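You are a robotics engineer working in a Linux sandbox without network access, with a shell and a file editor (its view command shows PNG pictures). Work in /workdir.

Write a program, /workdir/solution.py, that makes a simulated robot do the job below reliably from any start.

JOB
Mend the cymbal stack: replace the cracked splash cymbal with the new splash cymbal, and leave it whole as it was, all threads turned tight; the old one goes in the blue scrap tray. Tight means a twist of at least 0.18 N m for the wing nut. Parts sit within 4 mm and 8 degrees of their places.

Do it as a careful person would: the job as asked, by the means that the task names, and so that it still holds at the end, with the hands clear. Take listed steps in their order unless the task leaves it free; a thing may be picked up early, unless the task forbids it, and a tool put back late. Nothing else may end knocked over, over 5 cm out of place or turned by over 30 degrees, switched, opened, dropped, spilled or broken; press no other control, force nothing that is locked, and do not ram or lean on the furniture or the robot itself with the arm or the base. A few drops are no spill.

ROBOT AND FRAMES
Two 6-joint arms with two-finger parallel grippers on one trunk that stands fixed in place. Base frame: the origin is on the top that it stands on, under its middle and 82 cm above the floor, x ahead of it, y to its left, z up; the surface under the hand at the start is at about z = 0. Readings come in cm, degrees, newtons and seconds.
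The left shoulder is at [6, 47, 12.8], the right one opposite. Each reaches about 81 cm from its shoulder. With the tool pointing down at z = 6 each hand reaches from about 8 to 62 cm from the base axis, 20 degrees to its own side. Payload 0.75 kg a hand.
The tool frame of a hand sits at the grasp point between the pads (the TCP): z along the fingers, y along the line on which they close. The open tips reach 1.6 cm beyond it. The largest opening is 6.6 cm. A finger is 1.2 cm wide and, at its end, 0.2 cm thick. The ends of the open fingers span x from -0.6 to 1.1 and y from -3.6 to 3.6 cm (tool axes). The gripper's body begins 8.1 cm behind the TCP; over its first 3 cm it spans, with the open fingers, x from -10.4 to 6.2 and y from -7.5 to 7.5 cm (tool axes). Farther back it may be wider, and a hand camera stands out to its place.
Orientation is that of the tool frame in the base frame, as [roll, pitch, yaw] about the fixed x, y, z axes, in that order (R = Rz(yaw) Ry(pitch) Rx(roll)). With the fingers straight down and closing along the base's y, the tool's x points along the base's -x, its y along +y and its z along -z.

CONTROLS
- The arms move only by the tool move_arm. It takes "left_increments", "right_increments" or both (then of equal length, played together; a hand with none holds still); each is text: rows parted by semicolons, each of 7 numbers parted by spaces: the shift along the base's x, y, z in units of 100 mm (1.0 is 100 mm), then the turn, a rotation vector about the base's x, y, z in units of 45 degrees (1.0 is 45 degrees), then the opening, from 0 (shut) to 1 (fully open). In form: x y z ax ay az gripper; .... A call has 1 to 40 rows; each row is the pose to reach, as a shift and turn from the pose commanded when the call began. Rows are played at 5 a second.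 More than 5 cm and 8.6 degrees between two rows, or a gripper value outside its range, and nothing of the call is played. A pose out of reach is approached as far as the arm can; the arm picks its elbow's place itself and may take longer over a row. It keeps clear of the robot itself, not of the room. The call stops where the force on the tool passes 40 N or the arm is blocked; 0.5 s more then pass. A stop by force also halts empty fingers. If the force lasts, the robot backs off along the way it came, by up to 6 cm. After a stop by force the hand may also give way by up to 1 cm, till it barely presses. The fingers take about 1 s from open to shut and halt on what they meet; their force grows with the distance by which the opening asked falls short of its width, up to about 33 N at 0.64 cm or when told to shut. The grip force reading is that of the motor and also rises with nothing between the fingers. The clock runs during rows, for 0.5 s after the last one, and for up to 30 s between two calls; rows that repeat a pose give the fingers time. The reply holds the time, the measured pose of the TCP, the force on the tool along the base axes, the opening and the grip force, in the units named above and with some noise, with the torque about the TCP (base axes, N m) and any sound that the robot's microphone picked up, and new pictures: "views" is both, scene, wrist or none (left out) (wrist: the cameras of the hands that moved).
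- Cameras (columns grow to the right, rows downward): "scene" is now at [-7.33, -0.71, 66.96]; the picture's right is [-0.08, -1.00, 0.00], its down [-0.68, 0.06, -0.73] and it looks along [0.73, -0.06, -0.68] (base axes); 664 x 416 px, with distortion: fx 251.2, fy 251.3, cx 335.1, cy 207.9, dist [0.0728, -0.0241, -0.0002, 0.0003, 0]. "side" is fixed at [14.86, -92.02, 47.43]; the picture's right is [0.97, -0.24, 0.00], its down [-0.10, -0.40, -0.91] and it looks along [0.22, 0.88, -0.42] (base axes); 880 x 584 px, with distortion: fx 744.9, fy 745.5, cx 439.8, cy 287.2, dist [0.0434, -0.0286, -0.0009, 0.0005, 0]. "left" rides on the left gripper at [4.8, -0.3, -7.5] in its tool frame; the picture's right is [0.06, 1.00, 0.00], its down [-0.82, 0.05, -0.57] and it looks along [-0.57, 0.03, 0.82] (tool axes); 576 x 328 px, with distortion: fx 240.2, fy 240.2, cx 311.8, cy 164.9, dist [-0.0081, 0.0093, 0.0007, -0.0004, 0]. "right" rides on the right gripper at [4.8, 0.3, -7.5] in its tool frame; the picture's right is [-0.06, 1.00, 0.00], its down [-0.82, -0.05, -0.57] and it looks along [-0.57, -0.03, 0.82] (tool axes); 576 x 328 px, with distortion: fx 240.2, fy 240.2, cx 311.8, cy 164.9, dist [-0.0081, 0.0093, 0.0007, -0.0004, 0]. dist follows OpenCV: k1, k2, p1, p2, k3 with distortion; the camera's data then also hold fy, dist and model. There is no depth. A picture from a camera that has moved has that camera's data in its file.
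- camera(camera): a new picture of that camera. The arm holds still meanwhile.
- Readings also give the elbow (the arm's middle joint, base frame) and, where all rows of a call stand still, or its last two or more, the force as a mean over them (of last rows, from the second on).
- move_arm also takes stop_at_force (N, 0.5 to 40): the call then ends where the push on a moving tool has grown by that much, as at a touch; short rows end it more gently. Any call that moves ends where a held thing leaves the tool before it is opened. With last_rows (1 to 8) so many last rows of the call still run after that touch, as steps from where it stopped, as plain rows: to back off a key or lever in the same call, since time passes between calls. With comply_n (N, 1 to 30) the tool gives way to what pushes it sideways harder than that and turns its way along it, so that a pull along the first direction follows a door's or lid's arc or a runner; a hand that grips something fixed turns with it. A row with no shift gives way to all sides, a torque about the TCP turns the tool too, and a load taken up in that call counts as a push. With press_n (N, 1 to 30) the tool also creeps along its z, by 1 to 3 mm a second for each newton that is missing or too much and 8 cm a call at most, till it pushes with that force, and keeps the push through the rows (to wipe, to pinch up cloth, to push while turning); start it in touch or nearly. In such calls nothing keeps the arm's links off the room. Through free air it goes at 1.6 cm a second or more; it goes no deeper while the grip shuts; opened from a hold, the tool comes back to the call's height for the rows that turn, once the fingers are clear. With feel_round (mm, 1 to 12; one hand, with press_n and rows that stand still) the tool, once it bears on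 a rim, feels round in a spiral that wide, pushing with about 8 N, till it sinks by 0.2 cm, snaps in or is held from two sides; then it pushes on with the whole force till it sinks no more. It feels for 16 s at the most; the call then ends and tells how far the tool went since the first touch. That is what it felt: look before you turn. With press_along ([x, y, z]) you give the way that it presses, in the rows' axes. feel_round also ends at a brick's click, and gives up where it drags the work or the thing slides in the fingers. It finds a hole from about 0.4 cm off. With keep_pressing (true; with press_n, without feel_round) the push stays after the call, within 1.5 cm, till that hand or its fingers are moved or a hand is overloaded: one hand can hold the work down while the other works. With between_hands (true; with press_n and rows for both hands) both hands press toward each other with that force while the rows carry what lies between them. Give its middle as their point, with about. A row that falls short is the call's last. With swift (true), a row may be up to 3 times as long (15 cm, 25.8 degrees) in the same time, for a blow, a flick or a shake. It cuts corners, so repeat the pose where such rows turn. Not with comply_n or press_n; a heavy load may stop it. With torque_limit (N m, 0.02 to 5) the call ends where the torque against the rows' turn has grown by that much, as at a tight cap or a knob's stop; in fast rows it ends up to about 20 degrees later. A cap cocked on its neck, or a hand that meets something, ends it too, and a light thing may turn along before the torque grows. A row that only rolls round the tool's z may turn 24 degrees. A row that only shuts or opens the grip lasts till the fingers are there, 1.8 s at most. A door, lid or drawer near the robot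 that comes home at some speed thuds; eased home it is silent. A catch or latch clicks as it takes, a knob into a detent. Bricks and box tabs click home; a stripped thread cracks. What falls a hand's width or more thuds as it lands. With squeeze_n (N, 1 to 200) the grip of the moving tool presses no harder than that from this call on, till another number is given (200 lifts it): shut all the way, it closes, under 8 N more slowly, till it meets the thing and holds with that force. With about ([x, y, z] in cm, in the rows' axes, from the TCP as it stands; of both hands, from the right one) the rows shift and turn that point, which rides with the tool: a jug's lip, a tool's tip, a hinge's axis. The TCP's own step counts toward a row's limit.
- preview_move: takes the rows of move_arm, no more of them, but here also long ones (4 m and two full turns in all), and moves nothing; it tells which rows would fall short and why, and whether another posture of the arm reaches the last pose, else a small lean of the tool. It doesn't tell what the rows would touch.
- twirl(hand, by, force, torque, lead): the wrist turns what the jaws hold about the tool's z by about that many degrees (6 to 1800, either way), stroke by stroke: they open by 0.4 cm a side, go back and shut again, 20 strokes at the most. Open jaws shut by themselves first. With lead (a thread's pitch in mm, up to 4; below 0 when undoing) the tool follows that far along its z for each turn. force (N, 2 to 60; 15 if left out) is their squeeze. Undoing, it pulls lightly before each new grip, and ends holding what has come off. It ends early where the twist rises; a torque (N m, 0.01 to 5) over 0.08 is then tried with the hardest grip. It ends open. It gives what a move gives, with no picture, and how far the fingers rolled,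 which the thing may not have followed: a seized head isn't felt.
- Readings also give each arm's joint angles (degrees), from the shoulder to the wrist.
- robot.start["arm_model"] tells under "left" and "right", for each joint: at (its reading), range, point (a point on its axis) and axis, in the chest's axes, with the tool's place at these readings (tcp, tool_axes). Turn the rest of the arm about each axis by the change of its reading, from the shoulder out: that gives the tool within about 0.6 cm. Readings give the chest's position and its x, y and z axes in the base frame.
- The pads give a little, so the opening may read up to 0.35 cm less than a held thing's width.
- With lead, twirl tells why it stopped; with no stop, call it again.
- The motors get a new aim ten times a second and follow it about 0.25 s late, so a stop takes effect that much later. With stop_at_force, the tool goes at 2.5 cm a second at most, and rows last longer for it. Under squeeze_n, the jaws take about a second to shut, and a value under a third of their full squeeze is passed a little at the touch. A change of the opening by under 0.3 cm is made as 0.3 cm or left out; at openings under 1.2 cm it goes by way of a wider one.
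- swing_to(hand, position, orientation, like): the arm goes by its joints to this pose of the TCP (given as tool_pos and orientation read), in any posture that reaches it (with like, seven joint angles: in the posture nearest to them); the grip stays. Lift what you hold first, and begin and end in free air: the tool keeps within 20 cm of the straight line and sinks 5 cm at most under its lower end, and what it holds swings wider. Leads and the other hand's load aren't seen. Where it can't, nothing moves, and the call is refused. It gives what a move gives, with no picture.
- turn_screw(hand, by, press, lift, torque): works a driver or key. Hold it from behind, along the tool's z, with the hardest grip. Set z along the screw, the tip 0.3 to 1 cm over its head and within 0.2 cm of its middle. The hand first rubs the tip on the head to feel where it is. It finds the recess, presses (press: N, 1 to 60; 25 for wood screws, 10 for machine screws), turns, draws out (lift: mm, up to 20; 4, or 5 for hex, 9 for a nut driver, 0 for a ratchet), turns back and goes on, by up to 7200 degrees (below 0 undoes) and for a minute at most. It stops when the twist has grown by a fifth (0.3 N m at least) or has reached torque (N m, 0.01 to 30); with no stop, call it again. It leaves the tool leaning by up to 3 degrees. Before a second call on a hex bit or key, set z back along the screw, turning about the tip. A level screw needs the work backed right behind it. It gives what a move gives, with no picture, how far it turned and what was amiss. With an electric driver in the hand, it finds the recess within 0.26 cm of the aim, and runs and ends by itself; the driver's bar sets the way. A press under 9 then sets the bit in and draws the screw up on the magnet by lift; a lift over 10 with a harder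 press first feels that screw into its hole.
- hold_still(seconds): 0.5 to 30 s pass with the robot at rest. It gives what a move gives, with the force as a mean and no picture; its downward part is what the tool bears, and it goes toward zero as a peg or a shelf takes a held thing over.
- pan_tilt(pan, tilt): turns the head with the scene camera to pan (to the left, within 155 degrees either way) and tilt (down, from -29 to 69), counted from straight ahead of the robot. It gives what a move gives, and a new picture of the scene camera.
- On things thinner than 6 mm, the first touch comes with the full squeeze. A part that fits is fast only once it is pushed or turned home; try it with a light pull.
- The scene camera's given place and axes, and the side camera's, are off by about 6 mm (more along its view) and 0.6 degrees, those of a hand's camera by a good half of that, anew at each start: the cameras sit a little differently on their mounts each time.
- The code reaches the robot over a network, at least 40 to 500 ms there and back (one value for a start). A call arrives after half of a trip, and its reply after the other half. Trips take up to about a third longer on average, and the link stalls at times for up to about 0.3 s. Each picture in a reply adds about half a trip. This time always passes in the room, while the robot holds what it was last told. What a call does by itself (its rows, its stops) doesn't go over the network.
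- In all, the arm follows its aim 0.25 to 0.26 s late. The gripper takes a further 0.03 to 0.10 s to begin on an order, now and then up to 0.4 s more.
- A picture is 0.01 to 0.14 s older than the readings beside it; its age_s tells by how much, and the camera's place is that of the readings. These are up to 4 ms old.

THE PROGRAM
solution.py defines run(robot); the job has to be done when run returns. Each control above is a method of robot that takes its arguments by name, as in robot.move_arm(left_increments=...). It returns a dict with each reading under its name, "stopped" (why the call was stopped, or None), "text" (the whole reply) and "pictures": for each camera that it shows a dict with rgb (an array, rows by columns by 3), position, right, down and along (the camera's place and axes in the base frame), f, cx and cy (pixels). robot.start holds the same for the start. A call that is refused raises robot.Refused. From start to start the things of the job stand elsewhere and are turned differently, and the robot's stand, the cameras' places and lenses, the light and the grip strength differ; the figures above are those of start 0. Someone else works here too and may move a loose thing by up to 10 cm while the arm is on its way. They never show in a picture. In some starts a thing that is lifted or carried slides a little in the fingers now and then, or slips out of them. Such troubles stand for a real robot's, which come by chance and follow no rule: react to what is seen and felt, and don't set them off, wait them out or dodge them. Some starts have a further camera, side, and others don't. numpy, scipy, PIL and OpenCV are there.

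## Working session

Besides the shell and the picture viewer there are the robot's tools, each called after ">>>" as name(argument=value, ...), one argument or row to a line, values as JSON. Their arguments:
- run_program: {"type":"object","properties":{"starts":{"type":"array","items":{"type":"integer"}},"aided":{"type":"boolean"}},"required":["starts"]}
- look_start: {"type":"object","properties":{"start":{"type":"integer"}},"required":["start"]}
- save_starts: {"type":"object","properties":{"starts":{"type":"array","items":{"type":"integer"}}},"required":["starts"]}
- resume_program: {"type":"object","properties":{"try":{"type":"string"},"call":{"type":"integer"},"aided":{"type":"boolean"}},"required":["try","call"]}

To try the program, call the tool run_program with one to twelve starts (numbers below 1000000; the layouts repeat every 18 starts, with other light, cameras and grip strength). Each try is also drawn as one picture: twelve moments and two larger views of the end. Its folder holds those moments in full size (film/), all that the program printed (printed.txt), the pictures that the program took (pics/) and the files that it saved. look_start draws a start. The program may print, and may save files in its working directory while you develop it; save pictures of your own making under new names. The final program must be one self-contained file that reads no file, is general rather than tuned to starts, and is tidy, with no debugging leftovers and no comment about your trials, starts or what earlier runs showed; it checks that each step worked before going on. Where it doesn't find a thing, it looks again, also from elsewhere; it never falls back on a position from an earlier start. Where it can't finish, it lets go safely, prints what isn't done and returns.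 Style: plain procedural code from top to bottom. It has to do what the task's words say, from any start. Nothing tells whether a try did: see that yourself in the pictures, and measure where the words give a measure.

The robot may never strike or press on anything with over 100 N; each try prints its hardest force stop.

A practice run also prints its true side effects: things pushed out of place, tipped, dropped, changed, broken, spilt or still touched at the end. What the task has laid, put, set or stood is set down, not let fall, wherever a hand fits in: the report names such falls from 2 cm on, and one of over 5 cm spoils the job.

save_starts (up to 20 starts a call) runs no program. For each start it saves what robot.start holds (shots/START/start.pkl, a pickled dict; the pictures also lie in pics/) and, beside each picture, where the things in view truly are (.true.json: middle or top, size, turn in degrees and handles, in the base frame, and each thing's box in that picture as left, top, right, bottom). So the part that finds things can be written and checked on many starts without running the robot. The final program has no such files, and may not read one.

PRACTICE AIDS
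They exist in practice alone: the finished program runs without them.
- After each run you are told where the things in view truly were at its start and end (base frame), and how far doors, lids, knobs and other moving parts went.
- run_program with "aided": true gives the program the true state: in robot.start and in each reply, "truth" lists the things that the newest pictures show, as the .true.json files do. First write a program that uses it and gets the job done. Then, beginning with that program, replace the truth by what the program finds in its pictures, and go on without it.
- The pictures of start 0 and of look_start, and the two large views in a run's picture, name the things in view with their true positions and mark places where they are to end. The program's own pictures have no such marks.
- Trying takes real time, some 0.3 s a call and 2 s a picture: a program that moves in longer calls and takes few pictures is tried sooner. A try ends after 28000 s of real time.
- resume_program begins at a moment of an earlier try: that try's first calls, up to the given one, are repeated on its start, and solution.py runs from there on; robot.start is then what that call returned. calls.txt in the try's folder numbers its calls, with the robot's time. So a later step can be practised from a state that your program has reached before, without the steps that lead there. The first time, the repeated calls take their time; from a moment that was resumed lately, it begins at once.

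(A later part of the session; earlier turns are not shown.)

```bash
cd /workdir; cat src/a_head.py src/b_arm.py
```

```text
"""Mend the cymbal stack.

The stack is taken apart from the top (wing nut, bell cymbal, red felt, cracked splash), the
cracked splash is laid in the scrap tray, and the stack is built up again with the new splash.

Lengths are in cm and angles in degrees. A pose is a 4 x 4 matrix in the base frame. The joints
read a few degrees wrong, so each arm first learns its errors by looking at the cymbals.
"""
from itertools import product
from types import SimpleNamespace

import cv2
import numpy as np
from scipy.spatial.transform import Rotation

UP = np.array([0.0, 0.0, 1.0])
HANDS = ("left", "right")

# The parts. Places on the board are counted from the foot of the stand's rod, with x away from
# the robot; heights of a part are counted from its lowest point.
MAT_MIDDLE, MAT_SIZE, MAT_TOP = (-2.5, -0.5), (27.6, 73.7), 0.8
TRAY_MIDDLE, TRAY_WIDTH, TRAY_FLOOR, TRAY_TOP = (-2.5, -25.0), 23.4, 1.2, 3.5
NEW_PEG, SPARE_PEG = (1.0, 26.0), (-12.5, 13.0)
ROD_TOP = 13.0
NEW_RIM, SPLASH_RIM, BELL_RIM = 4.24, 6.15, 9.13
SPLASH = SimpleNamespace(radius=10.0, height=2.2, slope=10.0)
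BELL = SimpleNamespace(radius=7.0, height=1.85, slope=12.0)


class Unfinished(Exception):
    """A step could not be done."""


# ---------------------------------------------------------------------------------- geometry

def unit(v):
    return np.asarray(v, float) / (np.linalg.norm(v) + 1e-12)


def cross(a, b):
    return np.array([a[1] * b[2] - a[2] * b[1], a[2] * b[0] - a[0] * b[2], a[0] * b[1] - a[1] * b[0]])


def rotation(vector):
    return cv2.Rodrigues(np.radians(np.asarray(vector, float)))[0]


def rotation_vector(matrix):
    return Rotation.from_matrix(matrix[:3, :3]).as_rotvec(degrees=True)


def pose_of(place=(0, 0, 0), axes=np.eye(3)):
    pose = np.eye(4)
    pose[:3, :3], pose[:3, 3] = axes, place
    return pose


def inverse(pose):
    return pose_of(-pose[:3, 3] @ pose[:3, :3], pose[:3, :3].T)


def carry(pose, points):
    return np.asarray(points, float) @ pose[:3, :3].T + pose[:3, 3]


def shifted(pose, shift):
    return pose_of(pose[:3, 3] + shift, pose[:3, :3])


def turning(vector, pivot=(0, 0, 0)):
    axes = rotation(vector)
    return pose_of(pivot - axes @ np.asarray(pivot, float), axes)


def nudge(change, pivot):
    """The motion that turns by change[3:] about the pivot and shifts by change[:3]."""
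    return shifted(turning(change[3:], pivot), change[:3])


def change_of(motion, pivot):
    return np.r_[carry(motion, pivot) - pivot, rotation_vector(motion)]


def difference(goal, pose):
    return np.r_[goal[:3, 3] - pose[:3, 3], rotation_vector(goal[:3, :3] @ pose[:3, :3].T)]


def between(first, last, share):
    return nudge(difference(last, first) * share, first[:3, 3]) @ first


def axes_from(z, x):
    z = unit(z)
    x = unit(x - z * np.dot(x, z))
    return np.column_stack([x, cross(z, x), z])


def heading(azimuth):
    return np.array([np.cos(np.radians(azimuth)), np.sin(np.radians(azimuth)), 0.0])


def azimuth_of(v):
    return np.degrees(np.arctan2(v[1], v[0]))


def angle_between(a, b):
    return np.degrees(np.arctan2(np.linalg.norm(cross(a, b)), np.dot(a, b)))


def angle_about(axis, a, b):
    return np.degrees(np.arctan2(axis @ cross(a, b), a @ b - (a @ axis) * (b @ axis)))


def tool_axes(azimuth, pitch, roll):
    """Fingers toward the azimuth, pitched down; the camera is below at roll 0 and left at 90."""
    z = heading(azimuth) * np.cos(np.radians(pitch)) - UP * np.sin(np.radians(pitch))
    left = heading(azimuth + 90)
    return axes_from(z, cross(left, z) * np.cos(np.radians(roll)) + left * np.sin(np.radians(roll)))


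# -------------------------------------------------------------------------------- the arms

JOINTS = [0, 1, 3, 4, 5, 6]
# Half the band within which friction keeps each joint from following its command.
PLAY = np.array([0.12, 0.58, 0.42, 0.16, 0.16, 0.18])
# How far each joint gives under the weight of a level upper arm, forearm and hand.
GIVE = np.array([[0, 0.9, 0, 0, 0, 0], [0, 0.55, 0.4, 0, 0, 0], [0, 0.15, 0.08, 0.48, 0.25, 0]])
# Likely size of an arm's errors: joint zeros, its foot's shift and lean, the camera's mount.
ERROR_SIZE = np.array([1.2, 1.0, 1.0, 3.0, 2.0, 2.0, 0.7, 0.7, 0.3, 0.4, 0.4, 0.3, 0.3, 0.3, 0.35, 0.35, 0.35])


def chain(arm, angles):
    """The tool's pose at these joint angles, with a point on each joint's axis and the axes."""
    motion, points, axes = np.eye(4), [], []
    for point, axis, angle in zip(arm.points, arm.axes, angles):
        points.append(carry(motion, point))
        axes.append(motion[:3, :3] @ axis)
        motion = motion @ turning(axis * angle, point)
    return motion @ arm.tool, np.array(points), np.array(axes)


def jacobian(arm, angles):
    tool, points, axes = chain(arm, angles)
    return np.vstack([np.radians(np.cross(axes, tool[:3, 3] - points)).T, axes.T])


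def droop(arm, angles):
    tool, points, axes = chain(arm, angles)
    links = np.array([unit(points[2] - points[1]), unit(points[4] - points[2]), tool[:3, 2]])
    return (GIVE * (np.cross(UP, links) @ axes.T)).sum(axis=0)


def footing(arm, errors):
    return nudge(np.r_[errors[6:11], 0], arm.points[0])


def true_tool(arm, angles=None, errors=None):
    angles = arm.angles if angles is None else angles
    errors = arm.errors if errors is None else errors
    return footing(arm, errors) @ chain(arm, angles + errors[:6])[0]


def true_camera(arm, angles, errors):
    return true_tool(arm, angles, errors) @ nudge(errors[11:], arm.mount[:3, 3]) @ arm.mount


def angles_for(arm, pose):
    """The joint readings at which the tool truly has this pose, or None."""
    pose = inverse(footing(arm, arm.errors)) @ pose
    shoulder, elbow, wrist = arm.points[[1, 2, 4]]
    upper, fore, hand = elbow - shoulder, wrist - elbow, arm.tool[:3, 3] - wrist
    reach = pose[:3, 3] - pose[:3, 2] * np.linalg.norm(hand) - shoulder
    bend = (reach @ reach - upper @ upper - fore @ fore) / (2 * np.linalg.norm(upper) * np.linalg.norm(fore))
    if abs(bend) > 1:
        return None
    axes, q = arm.axes, np.zeros(6)
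    q[0] = angle_about(axes[0], cross(axes[1], UP), reach)
    q[2] = np.degrees(np.arccos(bend)) - angle_about(axes[2], upper, fore)
    q[1] = angle_about(axes[1], upper + rotation(axes[2] * q[2]) @ fore, rotation(-axes[0] * q[0]) @ reach)
    rest = chain(arm, q)[0][:3, :3]
    rest = arm.tool[:3, :3] @ rest.T @ pose[:3, :3] @ arm.tool[:3, :3].T
    q[4] = angle_between(hand, rest @ hand)
    q[3] = angle_about(axes[3], rotation(axes[4] * q[4]) @ hand, rest @ hand)
    q[5] = angle_about(axes[5], axes[4], rotation(-axes[4] * q[4]) @ rotation(-axes[3] * q[3]) @ rest @ axes[4])
    for _ in range(2):
        slope = jacobian(arm, q)
        q += np.linalg.solve(slope.T @ slope + 1e-4 * np.eye(6), slope.T @ difference(pose, chain(arm, q)[0]))
    q -= arm.errors[:6]
    return q if (q > arm.limits[:, 0]).all() and (q < arm.limits[:, 1]).all() else None


def set_up_arm(start, name):
    model = start["arm_model"][name]
    chest = pose_of(start["chest position"], axes_from(start["chest axes"][2], np.array(start["chest axes"][0])))
    arm = SimpleNamespace(name=name, side=1 if name == "left" else -1, limits=np.array(model["range"])[JOINTS])
    arm.points = carry(chest, np.array(model["point"])[JOINTS])
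    arm.axes = np.array([chest[:3, :3] @ unit(model["axis"][i]) for i in JOINTS])
    arm.tool = chest @ pose_of(model["tcp"], axes_from(model["tool_axes"][2], np.array(model["tool_axes"][0])))
    at = np.array(model["at"])[JOINTS]
    arm.tool, arm.points, arm.axes = chain(arm, -at)
    arm.mount = inverse(chain(arm, at)[0]) @ given_pose(start["pictures"][name])
    arm.errors, arm.spread, arm.sightings = np.zeros(len(ERROR_SIZE)), np.diag(ERROR_SIZE ** 2), []
    arm.command, arm.in_step = at, False
    arm.opening, arm.held = 1.0, None
    return arm


def take_readings(cell, reply):
    """Keeps a reply's readings; the tool's place refines the coarsely rounded joint angles."""
    cell.reply = reply
    for arm in cell.arms.values():
        angles = np.array(reply[arm.name + "_joint angles"])[JOINTS]
        slope = jacobian(arm, angles)[:3]
        miss = reply[arm.name + "_tool_pos"] - chain(arm, angles)[0][:3, 3]
        arm.angles = angles + slope.T @ np.linalg.solve(slope @ slope.T + 0.1 * np.eye(3), miss)
        arm.width = reply[arm.name + "_gripper_width"]
        arm.force = np.array(reply[arm.name + "_ft_force"])
    return reply


def send_rows(cell, arm, commands, openings, **options):
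    """Plays commanded joint angles as rows. Returns why the call was stopped, or None."""
    first, openings = chain(arm, arm.command)[0], np.broadcast_to(openings, len(commands))
    rows, turn = [], np.zeros(3)
    for angles, opening in zip(commands, openings):
        change = difference(chain(arm, angles)[0], first)
        turn = min(change[3:], change[3:] - 360 * unit(change[3:]), key=lambda v: np.linalg.norm(v - turn))
        rows.append(np.r_[change[:3] / 10, turn / 45, opening])
    text = "; ".join(" ".join(f"{value:.5f}" for value in row) for row in rows)
    reply = take_readings(cell, cell.robot.move_arm(views="none", **{arm.name + "_increments": text}, **options))
    arm.command, arm.opening = commands[-1], openings[-1]
    if reply["stopped"] or "press_n" in options or np.abs(arm.command - arm.angles).max() > 6:
        arm.command, arm.in_step = arm.angles - droop(arm, arm.angles), False
    return reply["stopped"]


def get_in_step(cell, arm):
    """Rows count from the commanded pose, which is unknown after a stop: this sets it anew."""
    position, orientation, angles = (cell.reply[f"{arm.name}_{key}"] for key in ("tool_pos", "orientation", "joint angles"))
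    arm.command, arm.in_step = arm.angles, True
    take_readings(cell, cell.robot.swing_to(hand=arm.name, position=position, orientation=orientation, like=angles))


def play(cell, arm, path, opening=None, **options):
    """Leads the joints through a list of angles, each command ahead by the joint's friction band."""
    lead = np.clip(arm.command + droop(arm, arm.angles) - arm.angles, -PLAY, PLAY)
    commands = [arm.command]
    for before, angles in zip([arm.angles] + list(path), path):
        lead = np.clip(lead + 4 * (angles - before), -PLAY, PLAY)
        commands += in_rows(arm, commands[-1], angles - droop(arm, angles) + lead, 4.5, 7.0)
    commands = commands[1:] + commands[-1:]
    while commands:
        count = 1
        while count < min(40, len(commands)) and angle_turned(arm, arm.command, commands[count]) < 110:
            count += 1
        stopped = send_rows(cell, arm, commands[:count], arm.opening if opening is None else opening, **options)
        if stopped:
            return stopped
        commands = commands[count:]
    return None


def angle_turned(arm, first, last):
    return np.linalg.norm(difference(chain(arm, last)[0], chain(arm, first)[0])[3:])


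def in_rows(arm, first, last, step=3.0, turn=6.0):
    """A straight line in joint space, cut into rows."""
    parts = 1 + int(np.abs(last - first).max() / 15)
    poses = [chain(arm, angles)[0] for angles in np.linspace(first, last, parts + 1)]
    steps = np.linalg.norm([difference(b, a).reshape(2, 3) for a, b in zip(poses, poses[1:])], axis=2)
    return list(np.linspace(first, last, 2 + int(parts * (steps / [step, turn]).max()))[1:])


def line_of(arm, poses, step):
    """Joint angles along straight lines from the present pose through these poses."""
    path, before = [], true_tool(arm)
    for pose in poses:
        change = difference(pose, before)
        count = int(np.ceil(max(np.linalg.norm(change[:3]) / step, np.linalg.norm(change[3:]) / min(5, 4 * step), 1)))
        path += [angles_for(arm, between(before, pose, (k + 1) / count)) for k in range(count)]
        before = pose
    if any(angles is None for angles in path) or np.abs(np.diff([arm.angles] + path, axis=0)).max() > 40:
        raise Unfinished(f"the {arm.name} arm cannot follow a line that the step needs")
    return path


def glide(cell, arm, *poses, step=1.0, opening=None, **options):
    return play(cell, arm, line_of(arm, poses, step), opening, **options)


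def settle(cell, arm, pose, within=(0.08, 0.08, 0.25), point=(0, 0, 0)):
    """Trims the joints until this point of the tool is within these distances of its place.

    The shoulder and the elbow move in jerks, so they are left alone where the others can do it.
    """
    point, allowed = np.asarray(point, float), np.r_[within, 1.2, 1.2, 1.2]
    for attempt in range(12):
        tool = true_tool(arm)
        miss = change_of(pose @ inverse(tool), carry(tool, point)) / allowed
        if np.abs(miss).max() < 1:
            return True
        slope = jacobian(arm, arm.angles)
        slope[:3] += np.cross(np.radians(slope[3:]).T, tool[:3, :3] @ point).T
        for used in ([1, 0, 0, 1, 1, 1], [1, 0, 1, 1, 1, 1], [1, 1, 0, 1, 1, 1], [1, 1, 1, 1, 1, 1]):
            effect = slope * used / allowed[:, None]
            trim = np.linalg.solve(effect.T @ effect + 0.2 * np.eye(6), effect.T @ miss)
            if np.abs(miss - effect @ trim).max() < 0.65:
                break
        ahead = arm.command + droop(arm, arm.angles) - arm.angles
        slack = np.sign(trim) * np.maximum(0, 0.9 * PLAY - np.sign(trim) * ahead)
        change = np.where(np.abs(trim) > 0.04, slack + 0.75 * trim, 0)
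        shares = np.linspace(0, 1, 4 + int(np.abs(change).max()))[1:]
        if send_rows(cell, arm, [arm.command + change * share for share in [*shares, 1]], arm.opening):
            break
    trace("settle failed", miss)  #dev
    return False


def roll(cell, arm, angle, step=15.0, **options):
    """Turns the last joint alone, clockwise as seen from behind the hand."""
    count = int(np.ceil(abs(angle) / (step if arm.in_step else min(step, 8))))
    turns = [[0, 0, 0, 0, 0, angle * min(k + 1, count) / count] for k in range(count + 1)]
    return send_rows(cell, arm, arm.command + np.array(turns), arm.opening, **options)


def set_fingers(cell, arm, opening, rows=2, **options):
    return send_rows(cell, arm, [arm.command] * rows, opening, **options)
```

```bash
cd /workdir; cat src/c_room.py src/d_see.py
```

```text
# ---------------------------------------------------------------------- keeping clear of things

# Points on the hand's surface in the tool frame: rail, cameras and wrist.
HAND_POINTS = np.array(
    [(x, y, z) for x in (-2.4, 2.4) for y in (-7.5, -3.7, 0, 3.7, 7.5) for z in (-7.9, -10.9)]
    + [(x, y, z) for x in (-10.4, -7) for y in (-2.5, 2.5) for z in (-9, -14.5)]
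    + [(6.2, y, z) for y in (-1.3, 1.3) for z in (-7, -10)]
    + [(x, y, z) for x in (-3.2, 3.2) for y in (-3, 3) for z in (-14, -18, -22)], float)
# Corners of one finger, with y counted outward from its pad.
FINGER = np.array([(0.95, 0, 1.7), (-0.45, 0, 1.7), (0.95, 0.25, 1.7), (-0.45, 0.25, 1.7), (1.8, 1.3, -1.5),
                   (-1.4, 1.3, -1.5), (3.0, 0, -4.2), (3.0, 2.5, -4.2), (-2.4, 0, -6.2), (-2.4, 2.5, -6.2),
                   (2.6, 2.5, -6.2), (2.6, 0, -6.2)])


def finger_points(width, side):
    return (FINGER + [0, width / 2, 0]) * [1, side, 1]


def cylinder_gap(points, middle, radius, low, high):
    across = np.hypot(points[:, 0] - middle[0], points[:, 1] - middle[1]) - radius
    along = np.maximum(low - points[:, 2], points[:, 2] - high)
    return np.where((across > 0) & (along > 0), np.hypot(across, along), np.maximum(across, along))


def rod_gap(points, first, last, radius):
    share = np.clip((points - first) @ (last - first) / np.sum((last - first) ** 2), 0, 1)
    return np.linalg.norm(points - first - share[:, None] * (last - first), axis=1) - radius


def part_gap(part, points):
    local = carry(inverse(part.pose), points)
    out = np.hypot(local[:, 0], local[:, 1])
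    top = np.interp(out, [3.0, 4.5, part.radius], [part.height, 0.6 * part.height, 0.2]) if part.is_cymbal else part.height
    return cylinder_gap(local, (0, 0), part.radius, 0, top)


def hand_points(arm, tool, fingers=True):
    points = [HAND_POINTS]
    if fingers:
        points += [finger_points(max(arm.width, 6.6 * arm.opening), side) for side in (1, -1)]
        if arm.held:
            points.append(carry(arm.held.in_hand, arm.held.hull))
    return carry(tool, np.vstack(points))


def room_gap(cell, points):
    """How far these points stay from the table, the board's things, the leaflet and the mast."""
    gaps = [points[:, 2] - MAT_TOP, rod_gap(points, np.zeros(3), cell.mast_top, 3.0),
            cylinder_gap(points, (0, 0), 5.5, 0, 9)]
    gaps += [cylinder_gap(points, arm.points[0], 11, 0, 9) for arm in cell.arms.values()]
    local = carry(inverse(cell.board), points)
    x, y, z = local.T
    gaps += [np.maximum.reduce([0.83 * (13 - x) + 0.55 * z, z - 27, np.abs(y) - 34]), 33 - x,
             cylinder_gap(local, (0, 0), 6.6, 0, 3.5), cylinder_gap(local, (0, 0), 0.6, 0, ROD_TOP),
             cylinder_gap(local, NEW_PEG, 1.6, 0, 7.5), cylinder_gap(local, SPARE_PEG, 1.6, 0, 6.5)]
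    x, y, z = carry(inverse(cell.tray), points).T
    gaps.append(np.maximum(np.abs(np.maximum(np.abs(x), np.abs(y)) - TRAY_WIDTH / 2) - 0.3, z - TRAY_TOP))
    for part in cell.parts.values():
        if part.pose is not None:
            gaps.append(part_gap(part, points))
    return min(gap.min() for gap in gaps)


def clearance(cell, arm, angles, fingers=True):
    """The least room that the arm has at these angles; joints near a limit count as little room."""
    tool = true_tool(arm, angles)
    points = hand_points(arm, tool, fingers)
    joints = chain(arm, angles)[1]
    gaps = [room_gap(cell, points), room_gap(cell, joints[2:5]) - 3.5,
            rod_gap(points, joints[0], joints[1], 5.0).min(), rod_gap(points, joints[1], joints[2], 3.5).min(),
            (angles[4] - 12) / 2, (117 - angles[4]) / 2, (angles[2] - 20) / 2, (158 - angles[2]) / 2,
            (angles - arm.limits[:, 0]).min() / 2, (arm.limits[:, 1] - angles).min() / 2]
    other = other_arm(cell, arm)
    joints = chain(other, other.angles)[1]
    gaps += [rod_gap(points, joints[i], joints[j], 4.5).min() for i, j in ((1, 2), (2, 4))]
    others = hand_points(other, true_tool(other), fingers)
    gaps.append(np.sqrt(((points[:, None] - others) ** 2).sum(axis=2).min()) - 2)
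    return min(gaps)


def other_arm(cell, arm):
    return cell.arms["left" if arm.name == "right" else "right"]


def line_is_clear(cell, arm, first, last, least):
    """The line keeps 2.5 cm of room; near an end, no less than that end has."""
    count = int(np.abs((last - first) * [1, 1, 1, 0.5, 0.5, 0.3]).max() / 2.5) + 2
    for k in sorted(range(1, count), key=lambda k: k % 4):
        wanted = min(2.5, least[0] - 0.2 + 0.3 * k, least[1] - 0.2 + 0.3 * (count - k))
        if clearance(cell, arm, first + (last - first) * k / count) < wanted:
            return False
    return True


def route(cell, arm, goal):
    """Corners in joint space of a clear way to the goal, or None."""
    first = arm.angles
    room = clearance(cell, arm, first), clearance(cell, arm, goal)
    if line_is_clear(cell, arm, first, goal, room):
        return [goal]
    chance = np.random.default_rng(0)
    ends = [[], []]
    for attempt in range(400):
        via = between(true_tool(arm, first), true_tool(arm, goal), chance.uniform(-0.1, 1.1))
        via = nudge(np.r_[chance.normal([0, 0, 8], 5), chance.normal(0, 12, 3)], via[:3, 3]) @ via
        via = angles_for(arm, via) if attempt % 2 else first + (goal - first) * chance.uniform() + chance.normal(
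            [0, -8, -8, 0, 0, 0], 15)
        if via is None or clearance(cell, arm, via) < 3:
            continue
        reached = line_is_clear(cell, arm, first, via, (room[0], 3)), line_is_clear(cell, arm, via, goal, (3, room[1]))
        if all(reached):
            return [via, goal]
        for end in (0, 1):
            if reached[end]:
                ends[end].append(via)
                for partner in ends[1 - end][:3]:
                    if line_is_clear(cell, arm, via, partner, (3, 3)):
                        return [via, partner, goal] if end == 0 else [partner, via, goal]
    return None


def travel(cell, arm, pose, opening=None):
    """Takes the tool to the pose by a clear way."""
    for attempt in range(3):
        if not arm.in_step:
            get_in_step(cell, arm)
        goal = angles_for(arm, pose)
        corners = None if goal is None else route(cell, arm, goal)
        if corners is None:
            trace("no route", arm.angles, goal, clearance(cell, arm, arm.angles), goal is not None and clearance(cell, arm, goal))  #dev
            break
        step = 2.0 if arm.held else 3.0
        path = sum((in_rows(arm, a, b, step) for a, b in zip([arm.angles] + corners, corners)), [])
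        stopped = play(cell, arm, path, opening)
        if not stopped and np.linalg.norm(true_tool(arm)[:3, 3] - pose[:3, 3]) < 1.5:
            return
    raise Unfinished(f"the {arm.name} arm finds no clear way")


# ------------------------------------------------------------------------------------ seeing

def given_pose(picture):
    return pose_of(picture["position"], axes_from(picture["along"], np.asarray(picture["right"], float)))


def view_of(picture, pose):
    shade = picture["rgb"].astype(np.float32) / 255
    return SimpleNamespace(
        pose=pose, focal=np.array([picture["f"], picture.get("fy", picture["f"])]),
        middle=np.array([picture["cx"], picture["cy"]]), lens=np.asarray(picture.get("dist", np.zeros(5)), float),
        shade=cv2.GaussianBlur(shade, (0, 0), 0.7), light=cv2.GaussianBlur(shade ** 2.2, (0, 0), 0.7),
        covered=np.zeros(shade.shape[:2], np.uint8))


def project(view, points):
    x, y, z = np.moveaxis(carry(inverse(view.pose), points), -1, 0)
    x, y = x / np.maximum(z, 0.01), y / np.maximum(z, 0.01)
    k1, k2, p1, p2, k3 = view.lens
    r2 = np.minimum(x * x + y * y, 3.0)
    scale = 1 + r2 * (k1 + r2 * (k2 + r2 * k3))
    bent = [x * scale + 2 * p1 * x * y + p2 * (r2 + 2 * x * x), y * scale + p1 * (r2 + 2 * y * y) + 2 * p2 * x * y]
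    return np.stack(bent, axis=-1) * view.focal + view.middle


def ray_through(view, pixel):
    flat = cv2.undistortPoints(((np.asarray(pixel, float) - view.middle) / view.focal).reshape(1, 1, 2),
                               np.eye(3), view.lens)
    return view.pose[:3, :3] @ unit(np.r_[flat.ravel(), 1])


def point_at_height(view, pixel, height):
    ray = ray_through(view, pixel)
    return view.pose[:3, 3] + ray * (height - view.pose[2, 3]) / ray[2]


def cover(view, points, margin):
    """Marks the part of the picture that these points span as not to be used."""
    points = points[carry(inverse(view.pose), points)[:, 2] > 0.8]
    if len(points) > 2:
        hull = cv2.convexHull(np.clip(project(view, points), -3000, 3000).round().astype(np.int32))
        cv2.fillConvexPoly(view.covered, hull, 1)
        cv2.polylines(view.covered, [hull], True, 1, 2 * margin)


def cover_robot(cell, view, own=None):
    for arm in cell.arms.values():
        tool = true_tool(arm)
        for side in (1, -1):
            cover(view, carry(tool, finger_points(arm.width, side)), 4 if arm is own else 2)
        if arm is not own:
            cover(view, carry(tool, HAND_POINTS[:20]), 2)
            cover(view, carry(tool, HAND_POINTS[20:]), 2)
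            joints = chain(arm, arm.angles)[1]
            box = 3.0 * np.array(list(product((-1, 1), repeat=3)))
            for first, last in ((1, 2), (2, 4)):
                cover(view, np.vstack([joints[first] + box, joints[last] + box]), 2)


def look(cell, name):
    """A new picture, with the camera's true pose as well as it is known."""
    picture = cell.robot.camera(camera=name)["pictures"][name]
    arm = cell.arms.get(name)
    if arm:
        read = given_pose(picture) @ inverse(arm.mount)
        miss = difference(read, chain(arm, arm.angles)[0])
        slope = jacobian(arm, arm.angles)
        arm.angles = arm.angles + np.linalg.solve(slope.T @ slope + 0.01 * np.eye(6), slope.T @ miss)
        view = view_of(picture, true_camera(arm, arm.angles, arm.errors))
        view.angles = arm.angles
    else:
        view = view_of(picture, cell.head_error @ given_pose(picture))
    cover_robot(cell, view, arm)
    return view


def sample(image, pixels):
    flat = pixels.reshape(-1, 2).astype(np.float32)
    padded = np.vstack([flat, np.zeros((-len(flat) % 1000, 2), np.float32)]).reshape(-1, 1000, 2)
    values = cv2.remap(image, padded, None, cv2.INTER_LINEAR, borderMode=cv2.BORDER_CONSTANT)
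    return values.reshape(len(padded) * 1000, -1)[:len(flat)].reshape(*pixels.shape[:-1], -1)


def in_sight(view, points):
    pixels = project(view, points)
    size = np.array(view.covered.shape[::-1])
    seen = ((pixels > 3) & (pixels < size - 4)).all(axis=-1) & (carry(inverse(view.pose), points)[..., 2] > 1)
    columns, rows = np.moveaxis(np.clip(pixels, 0, size - 1).round().astype(int), -1, 0)
    return seen & (view.covered[rows, columns] == 0)


# An outline is an array of points on edges, each paired with a point a little farther along.

def ring(pose, radius, height=0.0, count=90):
    angles = np.linspace(0, 2 * np.pi, count, endpoint=False)[:, None] + [0, 0.01 / radius]
    return carry(pose, np.stack([radius * np.cos(angles), radius * np.sin(angles), height + 0 * angles], axis=-1))


def segment(first, last, count):
    first, last = np.asarray(first, float), np.asarray(last, float)
    shares = (np.arange(count)[:, None] + 0.5) / count + [0, 0.01 / np.linalg.norm(last - first)]
    return first + shares[..., None] * (last - first)


def rectangle(pose, size, height, count, corner=0.0):
    x, y = size[0] / 2, size[1] / 2
    sides = [segment((x * s, (corner - y) * s, height), (x * s, (y - corner) * s, height), count) for s in (1, -1)]
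    sides += [segment(((x - corner) * s, y * s, height), ((corner - x) * s, y * s, height), count) for s in (1, -1)]
    return carry(pose, np.vstack(sides))


def behind_disc(eye, points, pose, radius):
    eye, points = carry(inverse(pose), eye), carry(inverse(pose), points)
    share = -eye[2] / (points[:, 2] - eye[2] + 1e-9)
    hits = eye + share[:, None] * (points - eye)
    return (share > 0) & (share < 0.99) & (np.hypot(hits[:, 0], hits[:, 1]) < radius)


def unhidden(cell, view, outline, but=None):
    """Drops the points that lie behind a cymbal or another round part."""
    seen = np.ones(len(outline), bool)
    for part in cell.parts.values():
        pose = pose_now(cell, part)
        if pose is not None and part is not but:
            seen &= ~behind_disc(view.pose[:3, 3], outline[:, 0], pose, part.radius)
            seen &= ~behind_disc(view.pose[:3, 3], outline[:, 0], pose @ pose_of(UP * 0.7 * part.height),
                                 min(part.radius, 3.2))
    return outline[seen]


def pose_now(cell, part):
    holder = next((arm for arm in cell.arms.values() if arm.held is part), None)
    return true_tool(holder) @ part.in_hand if holder else part.pose


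def pixels_and_normals(view, outline):
    pixels = project(view, outline)
    along = pixels[..., 1, :] - pixels[..., 0, :]
    along /= np.linalg.norm(along, axis=-1, keepdims=True) + 1e-12
    return pixels[..., 0, :], along[..., ::-1] * [1, -1]


def edge_directions(view, blur):
    """Per pixel, the doubled direction of the edge there, as a vector of length up to 1."""
    tone = cv2.GaussianBlur(np.log(view.shade + 0.08), (0, 0), blur)
    gx, gy = cv2.Sobel(tone, -1, 1, 0) / 8, cv2.Sobel(tone, -1, 0, 1) / 8
    energy = (gx * gx + gy * gy).sum(axis=2)
    gain = np.minimum(np.sqrt(energy) * blur / 0.12, 1) / (energy + 1e-9) * (view.covered == 0)
    return np.dstack([(gx * gx - gy * gy).sum(axis=2) * gain, 2 * (gx * gy).sum(axis=2) * gain]).astype(np.float32)


def agreement(field, pixels, normals):
    """How well outlines (along the last axis) lie on edges of their own direction."""
    found = sample(field, pixels)
    x, y = normals[..., 0], normals[..., 1]
    along = found[..., 0] * (x * x - y * y) + found[..., 1] * 2 * x * y
    return (along + along * along / (np.linalg.norm(found, axis=-1) + 1e-6) - 0.5 * np.linalg.norm(found, axis=-1)).sum(-1)


def moved_points(points, changes, pivot):
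    """The points after each of many small motions."""
    turns = np.radians(changes[:, 3:]).reshape(-1, *[1] * (points.ndim - 1), 3)
    once = np.cross(turns, points - pivot)
    return points + changes[:, :3].reshape(turns.shape) + once + np.cross(turns, once) / 2


def search_outline(view, outline, spread, pivot):
    """The motion, among many likely ones, that lays the outline best on the picture's edges."""
    chance = np.random.default_rng(0)
    outline = outline[::max(1, len(outline) // 160)]
    root = np.linalg.cholesky(spread + 1e-8 * np.eye(6))
    draws = chance.normal(size=(2500, 6)) * 1.2
    for blur, width in ((3.5, 0.35), (2.5, 0.18), (2.0, 0.08), (1.5, 0)):
        scores = agreement(edge_directions(view, blur),
                           *pixels_and_normals(view, moved_points(outline, draws @ root.T, pivot)))
        best = draws[np.argsort(0.1 * (draws ** 2).sum(axis=1) - scores)[:25]]
        draws = np.vstack([best, np.repeat(best, 24, axis=0) + chance.normal(size=(600, 6)) * width])
    return root @ best[0]


def nearest_edges(view, pixels, normals, reach):
    """The offset along each normal to the best edge within reach, and that edge's contrast."""
    offsets = np.arange(-reach - 1, reach + 1.01, 0.5)
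    line = pixels[:, None] + offsets[:, None] * normals[:, None]
    beside = normals[:, None, ::-1] * [1, -1]
    light = sum(sample(view.light, line + k * beside) for k in (-1.2, 0, 1.2)) / 3
    steps = np.linalg.norm(light[:, 2:] - light[:, :-2], axis=2)
    contrast = steps / (np.linalg.norm(light[:, 1:-1], axis=2) + 0.02)
    peak = (steps[:, 1:-1] >= steps[:, :-2]) & (steps[:, 1:-1] >= steps[:, 2:])
    merit = peak * (np.minimum(contrast, 0.2) + 0.1 * contrast)[:, 1:-1] * np.exp(-0.5 * (offsets[2:-2] / reach) ** 2)
    best, rows = merit.argmax(axis=1) + 1, np.arange(len(pixels))
    a, b, c = steps[rows, best - 1], steps[rows, best], steps[rows, best + 1]
    fine = np.clip(0.25 * (a - c) / np.minimum(a - 2 * b + c, -1e-9), -0.5, 0.5)
    return offsets[best + 1] + fine, contrast[rows, best] * (merit.max(axis=1) > 0)


def fit_outline(view, outline, spread, pivot, search=True):
    """Moves the outline onto the picture's edges; spread is the covariance of likely motions.

    Returns the motion, the information that the picture gives on it, and the share and the
    number of the visible points that then lie on an edge.
    """
    change = search_outline(view, outline, spread, pivot) if search and len(outline) else np.zeros(6)
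    prior = np.linalg.inv(spread + 1e-8 * np.eye(6))
    for reach, tolerance in ((5, 2.0), (4, 1.5), (3, 1.0), (2, 0.6), (2, 0.4), (2, 0.4), (2, 0.4)):
        moved = carry(nudge(change, pivot), outline)
        moved = moved[in_sight(view, moved[:, 0])]
        if len(moved) < 12:
            return SimpleNamespace(motion=np.eye(4), information=np.zeros((6, 6)), share=0.0, count=0)
        pixels, normals = pixels_and_normals(view, moved)
        offsets, contrast = nearest_edges(view, pixels, normals, reach)
        nudged = project(view, moved_points(moved[:, 0], 1e-3 * np.eye(6), pivot + change[:3]))
        slope = ((nudged - pixels) * normals).sum(axis=2).T / 1e-3
        step = np.zeros(6)
        for _ in range(4):
            weights = np.minimum(contrast / 0.1, 1) ** 2 / (1 + ((offsets - slope @ step) / tolerance) ** 2) / tolerance
            information = slope.T @ (weights[:, None] * slope)
            step = np.linalg.solve(information + prior, slope.T @ (weights * offsets) - prior @ change)
        change = change + step
    on_edge = (np.abs(offsets) < 0.9) & (contrast > 0.05)
    return SimpleNamespace(motion=nudge(change, pivot), information=information, share=on_edge.mean(),
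                           count=on_edge.sum())


def spread_of(*sizes):
    return np.diag(np.array(sizes, float) ** 2)
```

```bash
cd /workdir; cat src/e_learn.py xb.py xs.py
```

```text
# ----------------------------------------------------- finding the board, learning the arms' errors

def cymbal(name, shape, pose):
    hull = np.vstack([ring(np.eye(4), shape.radius, 0, 16)[:, 0], ring(np.eye(4), shape.radius / 2, shape.height, 8)[:, 0]])
    return SimpleNamespace(name=name, pose=pose, hull=hull, is_cymbal=True, **vars(shape))


def on_board(cell, x, y, z):
    return cell.board @ pose_of((x, y, z))


def lay_out(cell, board):
    """Puts all things where they belong on a board with this pose."""
    cell.board = board
    cell.tray = on_board(cell, *TRAY_MIDDLE, 0)
    cell.parts = {part.name: part for part in (
        cymbal("bell cymbal", BELL, on_board(cell, 0, 0, BELL_RIM)),
        cymbal("cracked splash", SPLASH, on_board(cell, 0, 0, SPLASH_RIM)),
        cymbal("new splash", SPLASH, on_board(cell, *NEW_PEG, NEW_RIM)))}


def mat_outline(cell):
    return rectangle(on_board(cell, *MAT_MIDDLE, 0), MAT_SIZE, MAT_TOP - 0.08, 28)


def tray_outline(cell):
    return rectangle(cell.tray, (TRAY_WIDTH, TRAY_WIDTH), TRAY_TOP, 15, 2.0)


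def landmarks(cell, view):
    """The edges of the mat and the rims of the cymbals that rest at known places."""
    mat = mat_outline(cell)
    mat = mat[~behind_disc(view.pose[:3, 3], mat[:, 0], cell.tray @ pose_of(UP * TRAY_TOP), 13.5)]
    rims = [ring(part.pose, part.radius) for part in cell.parts.values() if part.is_cymbal and part.pose is not None]
    return unhidden(cell, view, np.vstack([mat] + rims))


def find_board_in(cell, view):
    """Looks for the stack's two rims on a grid of places, then for the board's turn about them."""
    field = edge_directions(view, 2.0)
    rims = np.vstack([ring(np.eye(4), BELL.radius, BELL_RIM, 30), ring(np.eye(4), SPLASH.radius, SPLASH_RIM, 30)])
    places = np.array(list(product(np.arange(12, 60, 0.7), np.arange(-35, 35, 0.7), [0.0])))
    scores = agreement(field, *pixels_and_normals(view, rims + places[:, None, None]))
    guesses = []
    for _ in range(4):
        place = places[scores.argmax()]
        scores[np.linalg.norm(places - place, axis=1) < 4] = -np.inf
        for yaw in np.arange(-45, 45, 1.0):
            lay_out(cell, pose_of(place, rotation(UP * yaw)))
            guesses.append((agreement(field, *pixels_and_normals(view, landmarks(cell, view))), cell.board))
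    lay_out(cell, max(guesses, key=lambda guess: guess[0])[1])
    fit = fit_outline(view, landmarks(cell, view), spread_of(0.6, 0.6, 0.6, 0.6, 0.6, 1.0), cell.board[:3, 3])
    if fit.share < 0.6 or fit.count < 150:
        return False
    seen = fit.motion @ cell.board
    levelling = turning(np.degrees(cross(seen[:3, 2], UP)), view.pose[:3, 3])
    cell.head_error = shifted(levelling, -UP * (levelling @ seen)[2, 3])
    lay_out(cell, cell.head_error @ seen)
    view.pose = cell.head_error @ view.pose
    return True


def find_board(cell):
    for pan, tilt in ((0, 55), (15, 50), (-15, 50), (0, 42), (0, 65)):
        take_readings(cell, cell.robot.pan_tilt(pan=pan, tilt=tilt))
        cell.head_error = np.eye(4)
        view = look(cell, "scene")
        cell.mast_top = view.pose[:3, 3] - [2, 0, 0]
        if find_board_in(cell, view):
            return view
    raise Unfinished("the cymbal stack was not found")


def camera_slope(arm, angles, pivot):
    """How the camera moves with each of the arm's errors, as a motion about the pivot."""
    back = inverse(true_camera(arm, angles, arm.errors))
    return np.column_stack([change_of(true_camera(arm, angles, arm.errors + 1e-3 * e) @ back, pivot) / 1e-3
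                            for e in np.eye(len(ERROR_SIZE))])


# What a single picture's pose may differ by from the arm's model.
JITTER = spread_of(0.04, 0.04, 0.04, 0.08, 0.08, 0.08)


def refit_errors(arm):
    for _ in range(3):
        information, pull = np.diag(ERROR_SIZE ** -2.0), -arm.errors / ERROR_SIZE ** 2
        for angles, camera, pivot, weight in arm.sightings:
            miss = change_of(camera @ inverse(true_camera(arm, angles, arm.errors)), pivot)
            slope = camera_slope(arm, angles, pivot)
            trust = 1 / (1 + miss @ weight @ miss / 40) if len(arm.sightings) > 3 else 1
            information += trust * slope.T @ weight @ slope
            pull += trust * slope.T @ weight @ miss
        arm.errors, arm.spread = arm.errors + np.linalg.solve(information, pull), np.linalg.inv(information)


def learn_from(cell, arm, view):
    """Fits a hand camera's picture to the landmarks and improves the arm's model with it."""
    pivot = true_tool(arm, view.angles)[:3, 3]
    slope = camera_slope(arm, view.angles, pivot)
    spread = slope @ arm.spread @ slope.T + 16 * JITTER
    for stage in range(2):
        fit = fit_outline(view, landmarks(cell, view), spread * (1, 4)[stage], pivot, search=stage == 0)
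        if fit.share < 0.65 or fit.count < 80:
            view.pose = true_camera(arm, view.angles, arm.errors)
            print("rejected", fit.share, fit.count)  #dev
            return False
        view.pose = inverse(fit.motion) @ view.pose
    weight = np.linalg.inv(np.linalg.inv(fit.information + 1e-3 * np.eye(6)) + JITTER)
    trace("learn", arm.name, miss=change_of(view.pose @ inverse(true_camera(arm, view.angles, arm.errors)), pivot), share=fit.share, count=fit.count)  #dev
    arm.sightings.append((view.angles, view.pose, pivot, weight))
    refit_errors(arm)
    return True


def aimed_at(target, axes, distance, aside=20.0):
    """The tool pose with these axes whose camera sees the target above the fingertips."""
    sight = axes @ [-np.sin(np.radians(aside)), 0, np.cos(np.radians(aside))]
    return pose_of(target - distance * sight - axes @ [4.8, 0, -7.5], axes)


def rest_pose(arm):
    return pose_of((24, 37 * arm.side, 30), tool_axes(0, 90, 0))


def learn_arm(cell, arm):
    """Looks at the cymbals from many postures, like those that the work needs."""
    stack = on_board(cell, 0, 0, 7)[:3, 3]
    outward = azimuth_of(stack - arm.points[0])
    inward = -90 * arm.side
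    beside = on_board(cell, *(NEW_PEG if arm.side > 0 else (0, -8)), 5)[:3, 3]
    stations = [(stack, (outward, 75, 0), 30), (stack, (outward, 85, 100), 22), (stack, (outward, 85, -100), 22),
                (stack, (inward, 55, 90), 24), (stack, (inward, 30, 90 * -arm.side), 28),
                (beside, (inward, 40, 90 * -arm.side), 26), (beside, (inward, 45, 90 * arm.side), 24),
                (stack, (inward, 35, 90 * arm.side), 24), (stack, (outward, 60, 160), 24),
                (stack, (outward + 40 * arm.side, 65, 0), 22)]
    for target, (azimuth, pitch, roll), distance in stations:
        for farther, lean in product((0, 4, 8), (0, -12, 12, -25)):
            pose = aimed_at(target, tool_axes(azimuth, pitch + lean, roll), distance + farther)
            angles = angles_for(arm, pose)
            if angles is not None and clearance(cell, arm, angles) > 3.5:
                travel(cell, arm, pose)
                learn_from(cell, arm, look(cell, arm.name))
                break
    if len(arm.sightings) < 5:
        raise Unfinished(f"the {arm.name} hand's camera does not make out the cymbals")




def begin(robot):
    robot=Logged(robot)
    cell = SimpleNamespace(robot=robot, arms={name: set_up_arm(robot.start, name) for name in HANDS})
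    take_readings(cell, robot.start)
    for arm in cell.arms.values():
        get_in_step(cell, arm)
        play(cell, arm, in_rows(arm, arm.angles, angles_for(arm, rest_pose(arm))))
    view=find_board(cell)
    trace('board',cell.board[:3,3],azimuth_of(cell.board[:3,0]),cell.head_error[:3,3],rotation_vector(cell.head_error))
    for arm in cell.arms.values():
        learn_arm(cell,arm)
        trace('errors',arm.errors)
        travel(cell,arm,rest_pose(arm))
    checkpoint(cell,'learnt')
    return cell


def upright_tool(cell, height, yaw):
    return pose_of(on_board(cell, 0, 0, height)[:3, 3], tool_axes(yaw, 90, 0))

def pinch_in_part(part, azimuth, roll, depth=2.2):
    axes = tool_axes(azimuth, -part.slope, roll)
    return pose_of(-part.radius * heading(azimuth) + axes[:, 2] * (depth - 1.6), axes)

def tipped(pose, part, azimuth, tilt):
    pivot = carry(pose, 1.5 * heading(azimuth) + UP * (part.height - 0.15))
    return turning(heading(azimuth + 90) * tilt, pivot) @ pose

def rep(cell,arm,tag):
    r=cell.reply; trace(tag,'pos',carry(inverse(cell.board),true_tool(arm)[:3,3]),'z',true_tool(arm)[:3,2],'w',arm.width,r[arm.name+'_gripper_force'],'F',arm.force)
def pics(cell,tag,*names):
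    for n in names:
        v=look(cell,n); dump(tag+'_'+n,v); snap(tag,v)
def truth(cell,name):
    t=truth_of(name); trace('TRUTH',name,t and {k:t[k] for k in t if k in('centre','tilt','yaw','size')})
def scoop_pose(part, azimuth, pitch, roll, depth):
    axes = tool_axes(azimuth, pitch, roll)
    tip = carry(part.pose, (depth - part.radius) * heading(azimuth) - UP * (0.45 + depth * np.tan(np.radians(pitch))))
    return pose_of(tip - axes @ [0, -3.3 * np.sign(axes[2, 1]), 1.6], axes)
def best_plan(cell, arm, plans):
    best=(-9,None,None)
    for key,poses in plans:
        qs=[angles_for(arm,p) for p in poses]
        if any(q is None for q in qs) or np.abs(np.diff(qs,axis=0)).max()>60: continue
        room=min(3,min(clearance(cell,arm,q,False) for q in qs))
        if room>best[0]: best=(room,key,poses)
        if room>=3: break
    trace('plan',best[0],best[1])
    return best[1],best[2]
def felt_grip(place,az,pitch,roll):
    axes=tool_axes(az,pitch,roll); return pose_of(place+UP*1.5-axes[:,2]*.9,axes)
def held_at(part,place,az,tilt):
    h=unit(part.in_hand[:3,:3].T@[0,0,1]*[1,1,0])
    return turning(heading(az+90)*tilt,place)@pose_of(place,rotation(UP*(az-azimuth_of(h))))@inverse(part.in_hand)
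def tip_pose(tip, azimuth, pitch, roll):
    axes = tool_axes(azimuth, pitch, roll)
    return pose_of(tip - axes @ [0, -3.3 * np.sign(axes[2, 1]), 1.6], axes)
def pick_cymbal(cell,arm,part,azs,tilts=(20,)):
    def plan(az,roll,tilt,p):
        g=tipped(part.pose,part,az,tilt)@pinch_in_part(part,az,roll); s=scoop_pose(part,az,p,roll,2.0); pre=shifted(s,-3*heading(az))
        return (az,roll,tilt,p),[shifted(pre,UP*4),pre,s,g,shifted(g,UP*7)]
    key,P=best_plan(cell,arm,[plan(az,r,t,p) for t in tilts for p in(18,26) for az in azs for r in(90,-90)])
    for p in P: trace(p[:3,3],angles_for(arm,p),clearance(cell,arm,angles_for(arm,p),False))
    travel(cell,arm,P[0],1); glide(cell,arm,P[1]); settle(cell,arm,P[1],(.2,.2,.15)); glide(cell,arm,P[2],step=.5)
    glide(cell,arm,P[3],opening=.4,step=.4); set_fingers(cell,arm,0,squeeze_n=200); rep(cell,arm,'shut')
    glide(cell,arm,P[4],step=.3); rep(cell,arm,'up')
    part.in_hand=inverse(pinch_in_part(part,*key[:2])); part.pose=None; arm.held=part; part.roll=key[1]
def put_cymbal(cell,arm,part,rim,azs,name):
    seat=on_board(cell,0,0,rim); hole=UP*(part.height-.1)
    def plan(az,tilt):
        def at(z):
            p=held_at(part,on_board(cell,0,0,z)[:3,3],az,tilt); return shifted(p,on_board(cell,0,0,z)[:3,3]-carry(p@part.in_hand,hole))
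        part.pose=seat; s=scoop_pose(part,az,14,part.roll,2.0); part.pose=None
        return (az,tilt),[at(16),at(13.6),at(rim+part.height+.3),s,shifted(s,-3*heading(az)),shifted(s,-3*heading(az)+UP*4)]
    key,P=best_plan(cell,arm,[plan(az,t) for t in (20,) for az in azs])
    travel(cell,arm,P[0]); glide(cell,arm,P[1]); settle(cell,arm,P[1],point=carry(part.in_hand,hole)); pics(cell,'over',arm.name,'scene'); truth(cell,name)
    checkpoint(cell,'over'+name[:3])
    for k in range(1,5):
        glide(cell,arm,between(P[1],P[2],k/4),step=.25); trace('hole',carry(inverse(cell.board)@true_tool(arm)@part.in_hand,hole),arm.force); pics(cell,'down',arm.name); truth(cell,name)
    set_fingers(cell,arm,.5); arm.held=None; part.pose=seat; glide(cell,arm,P[3],opening=1,step=.3); pics(cell,'let',arm.name); truth(cell,name)
    glide(cell,arm,P[4],P[5],step=.6); pics(cell,'away',arm.name); truth(cell,name)
```

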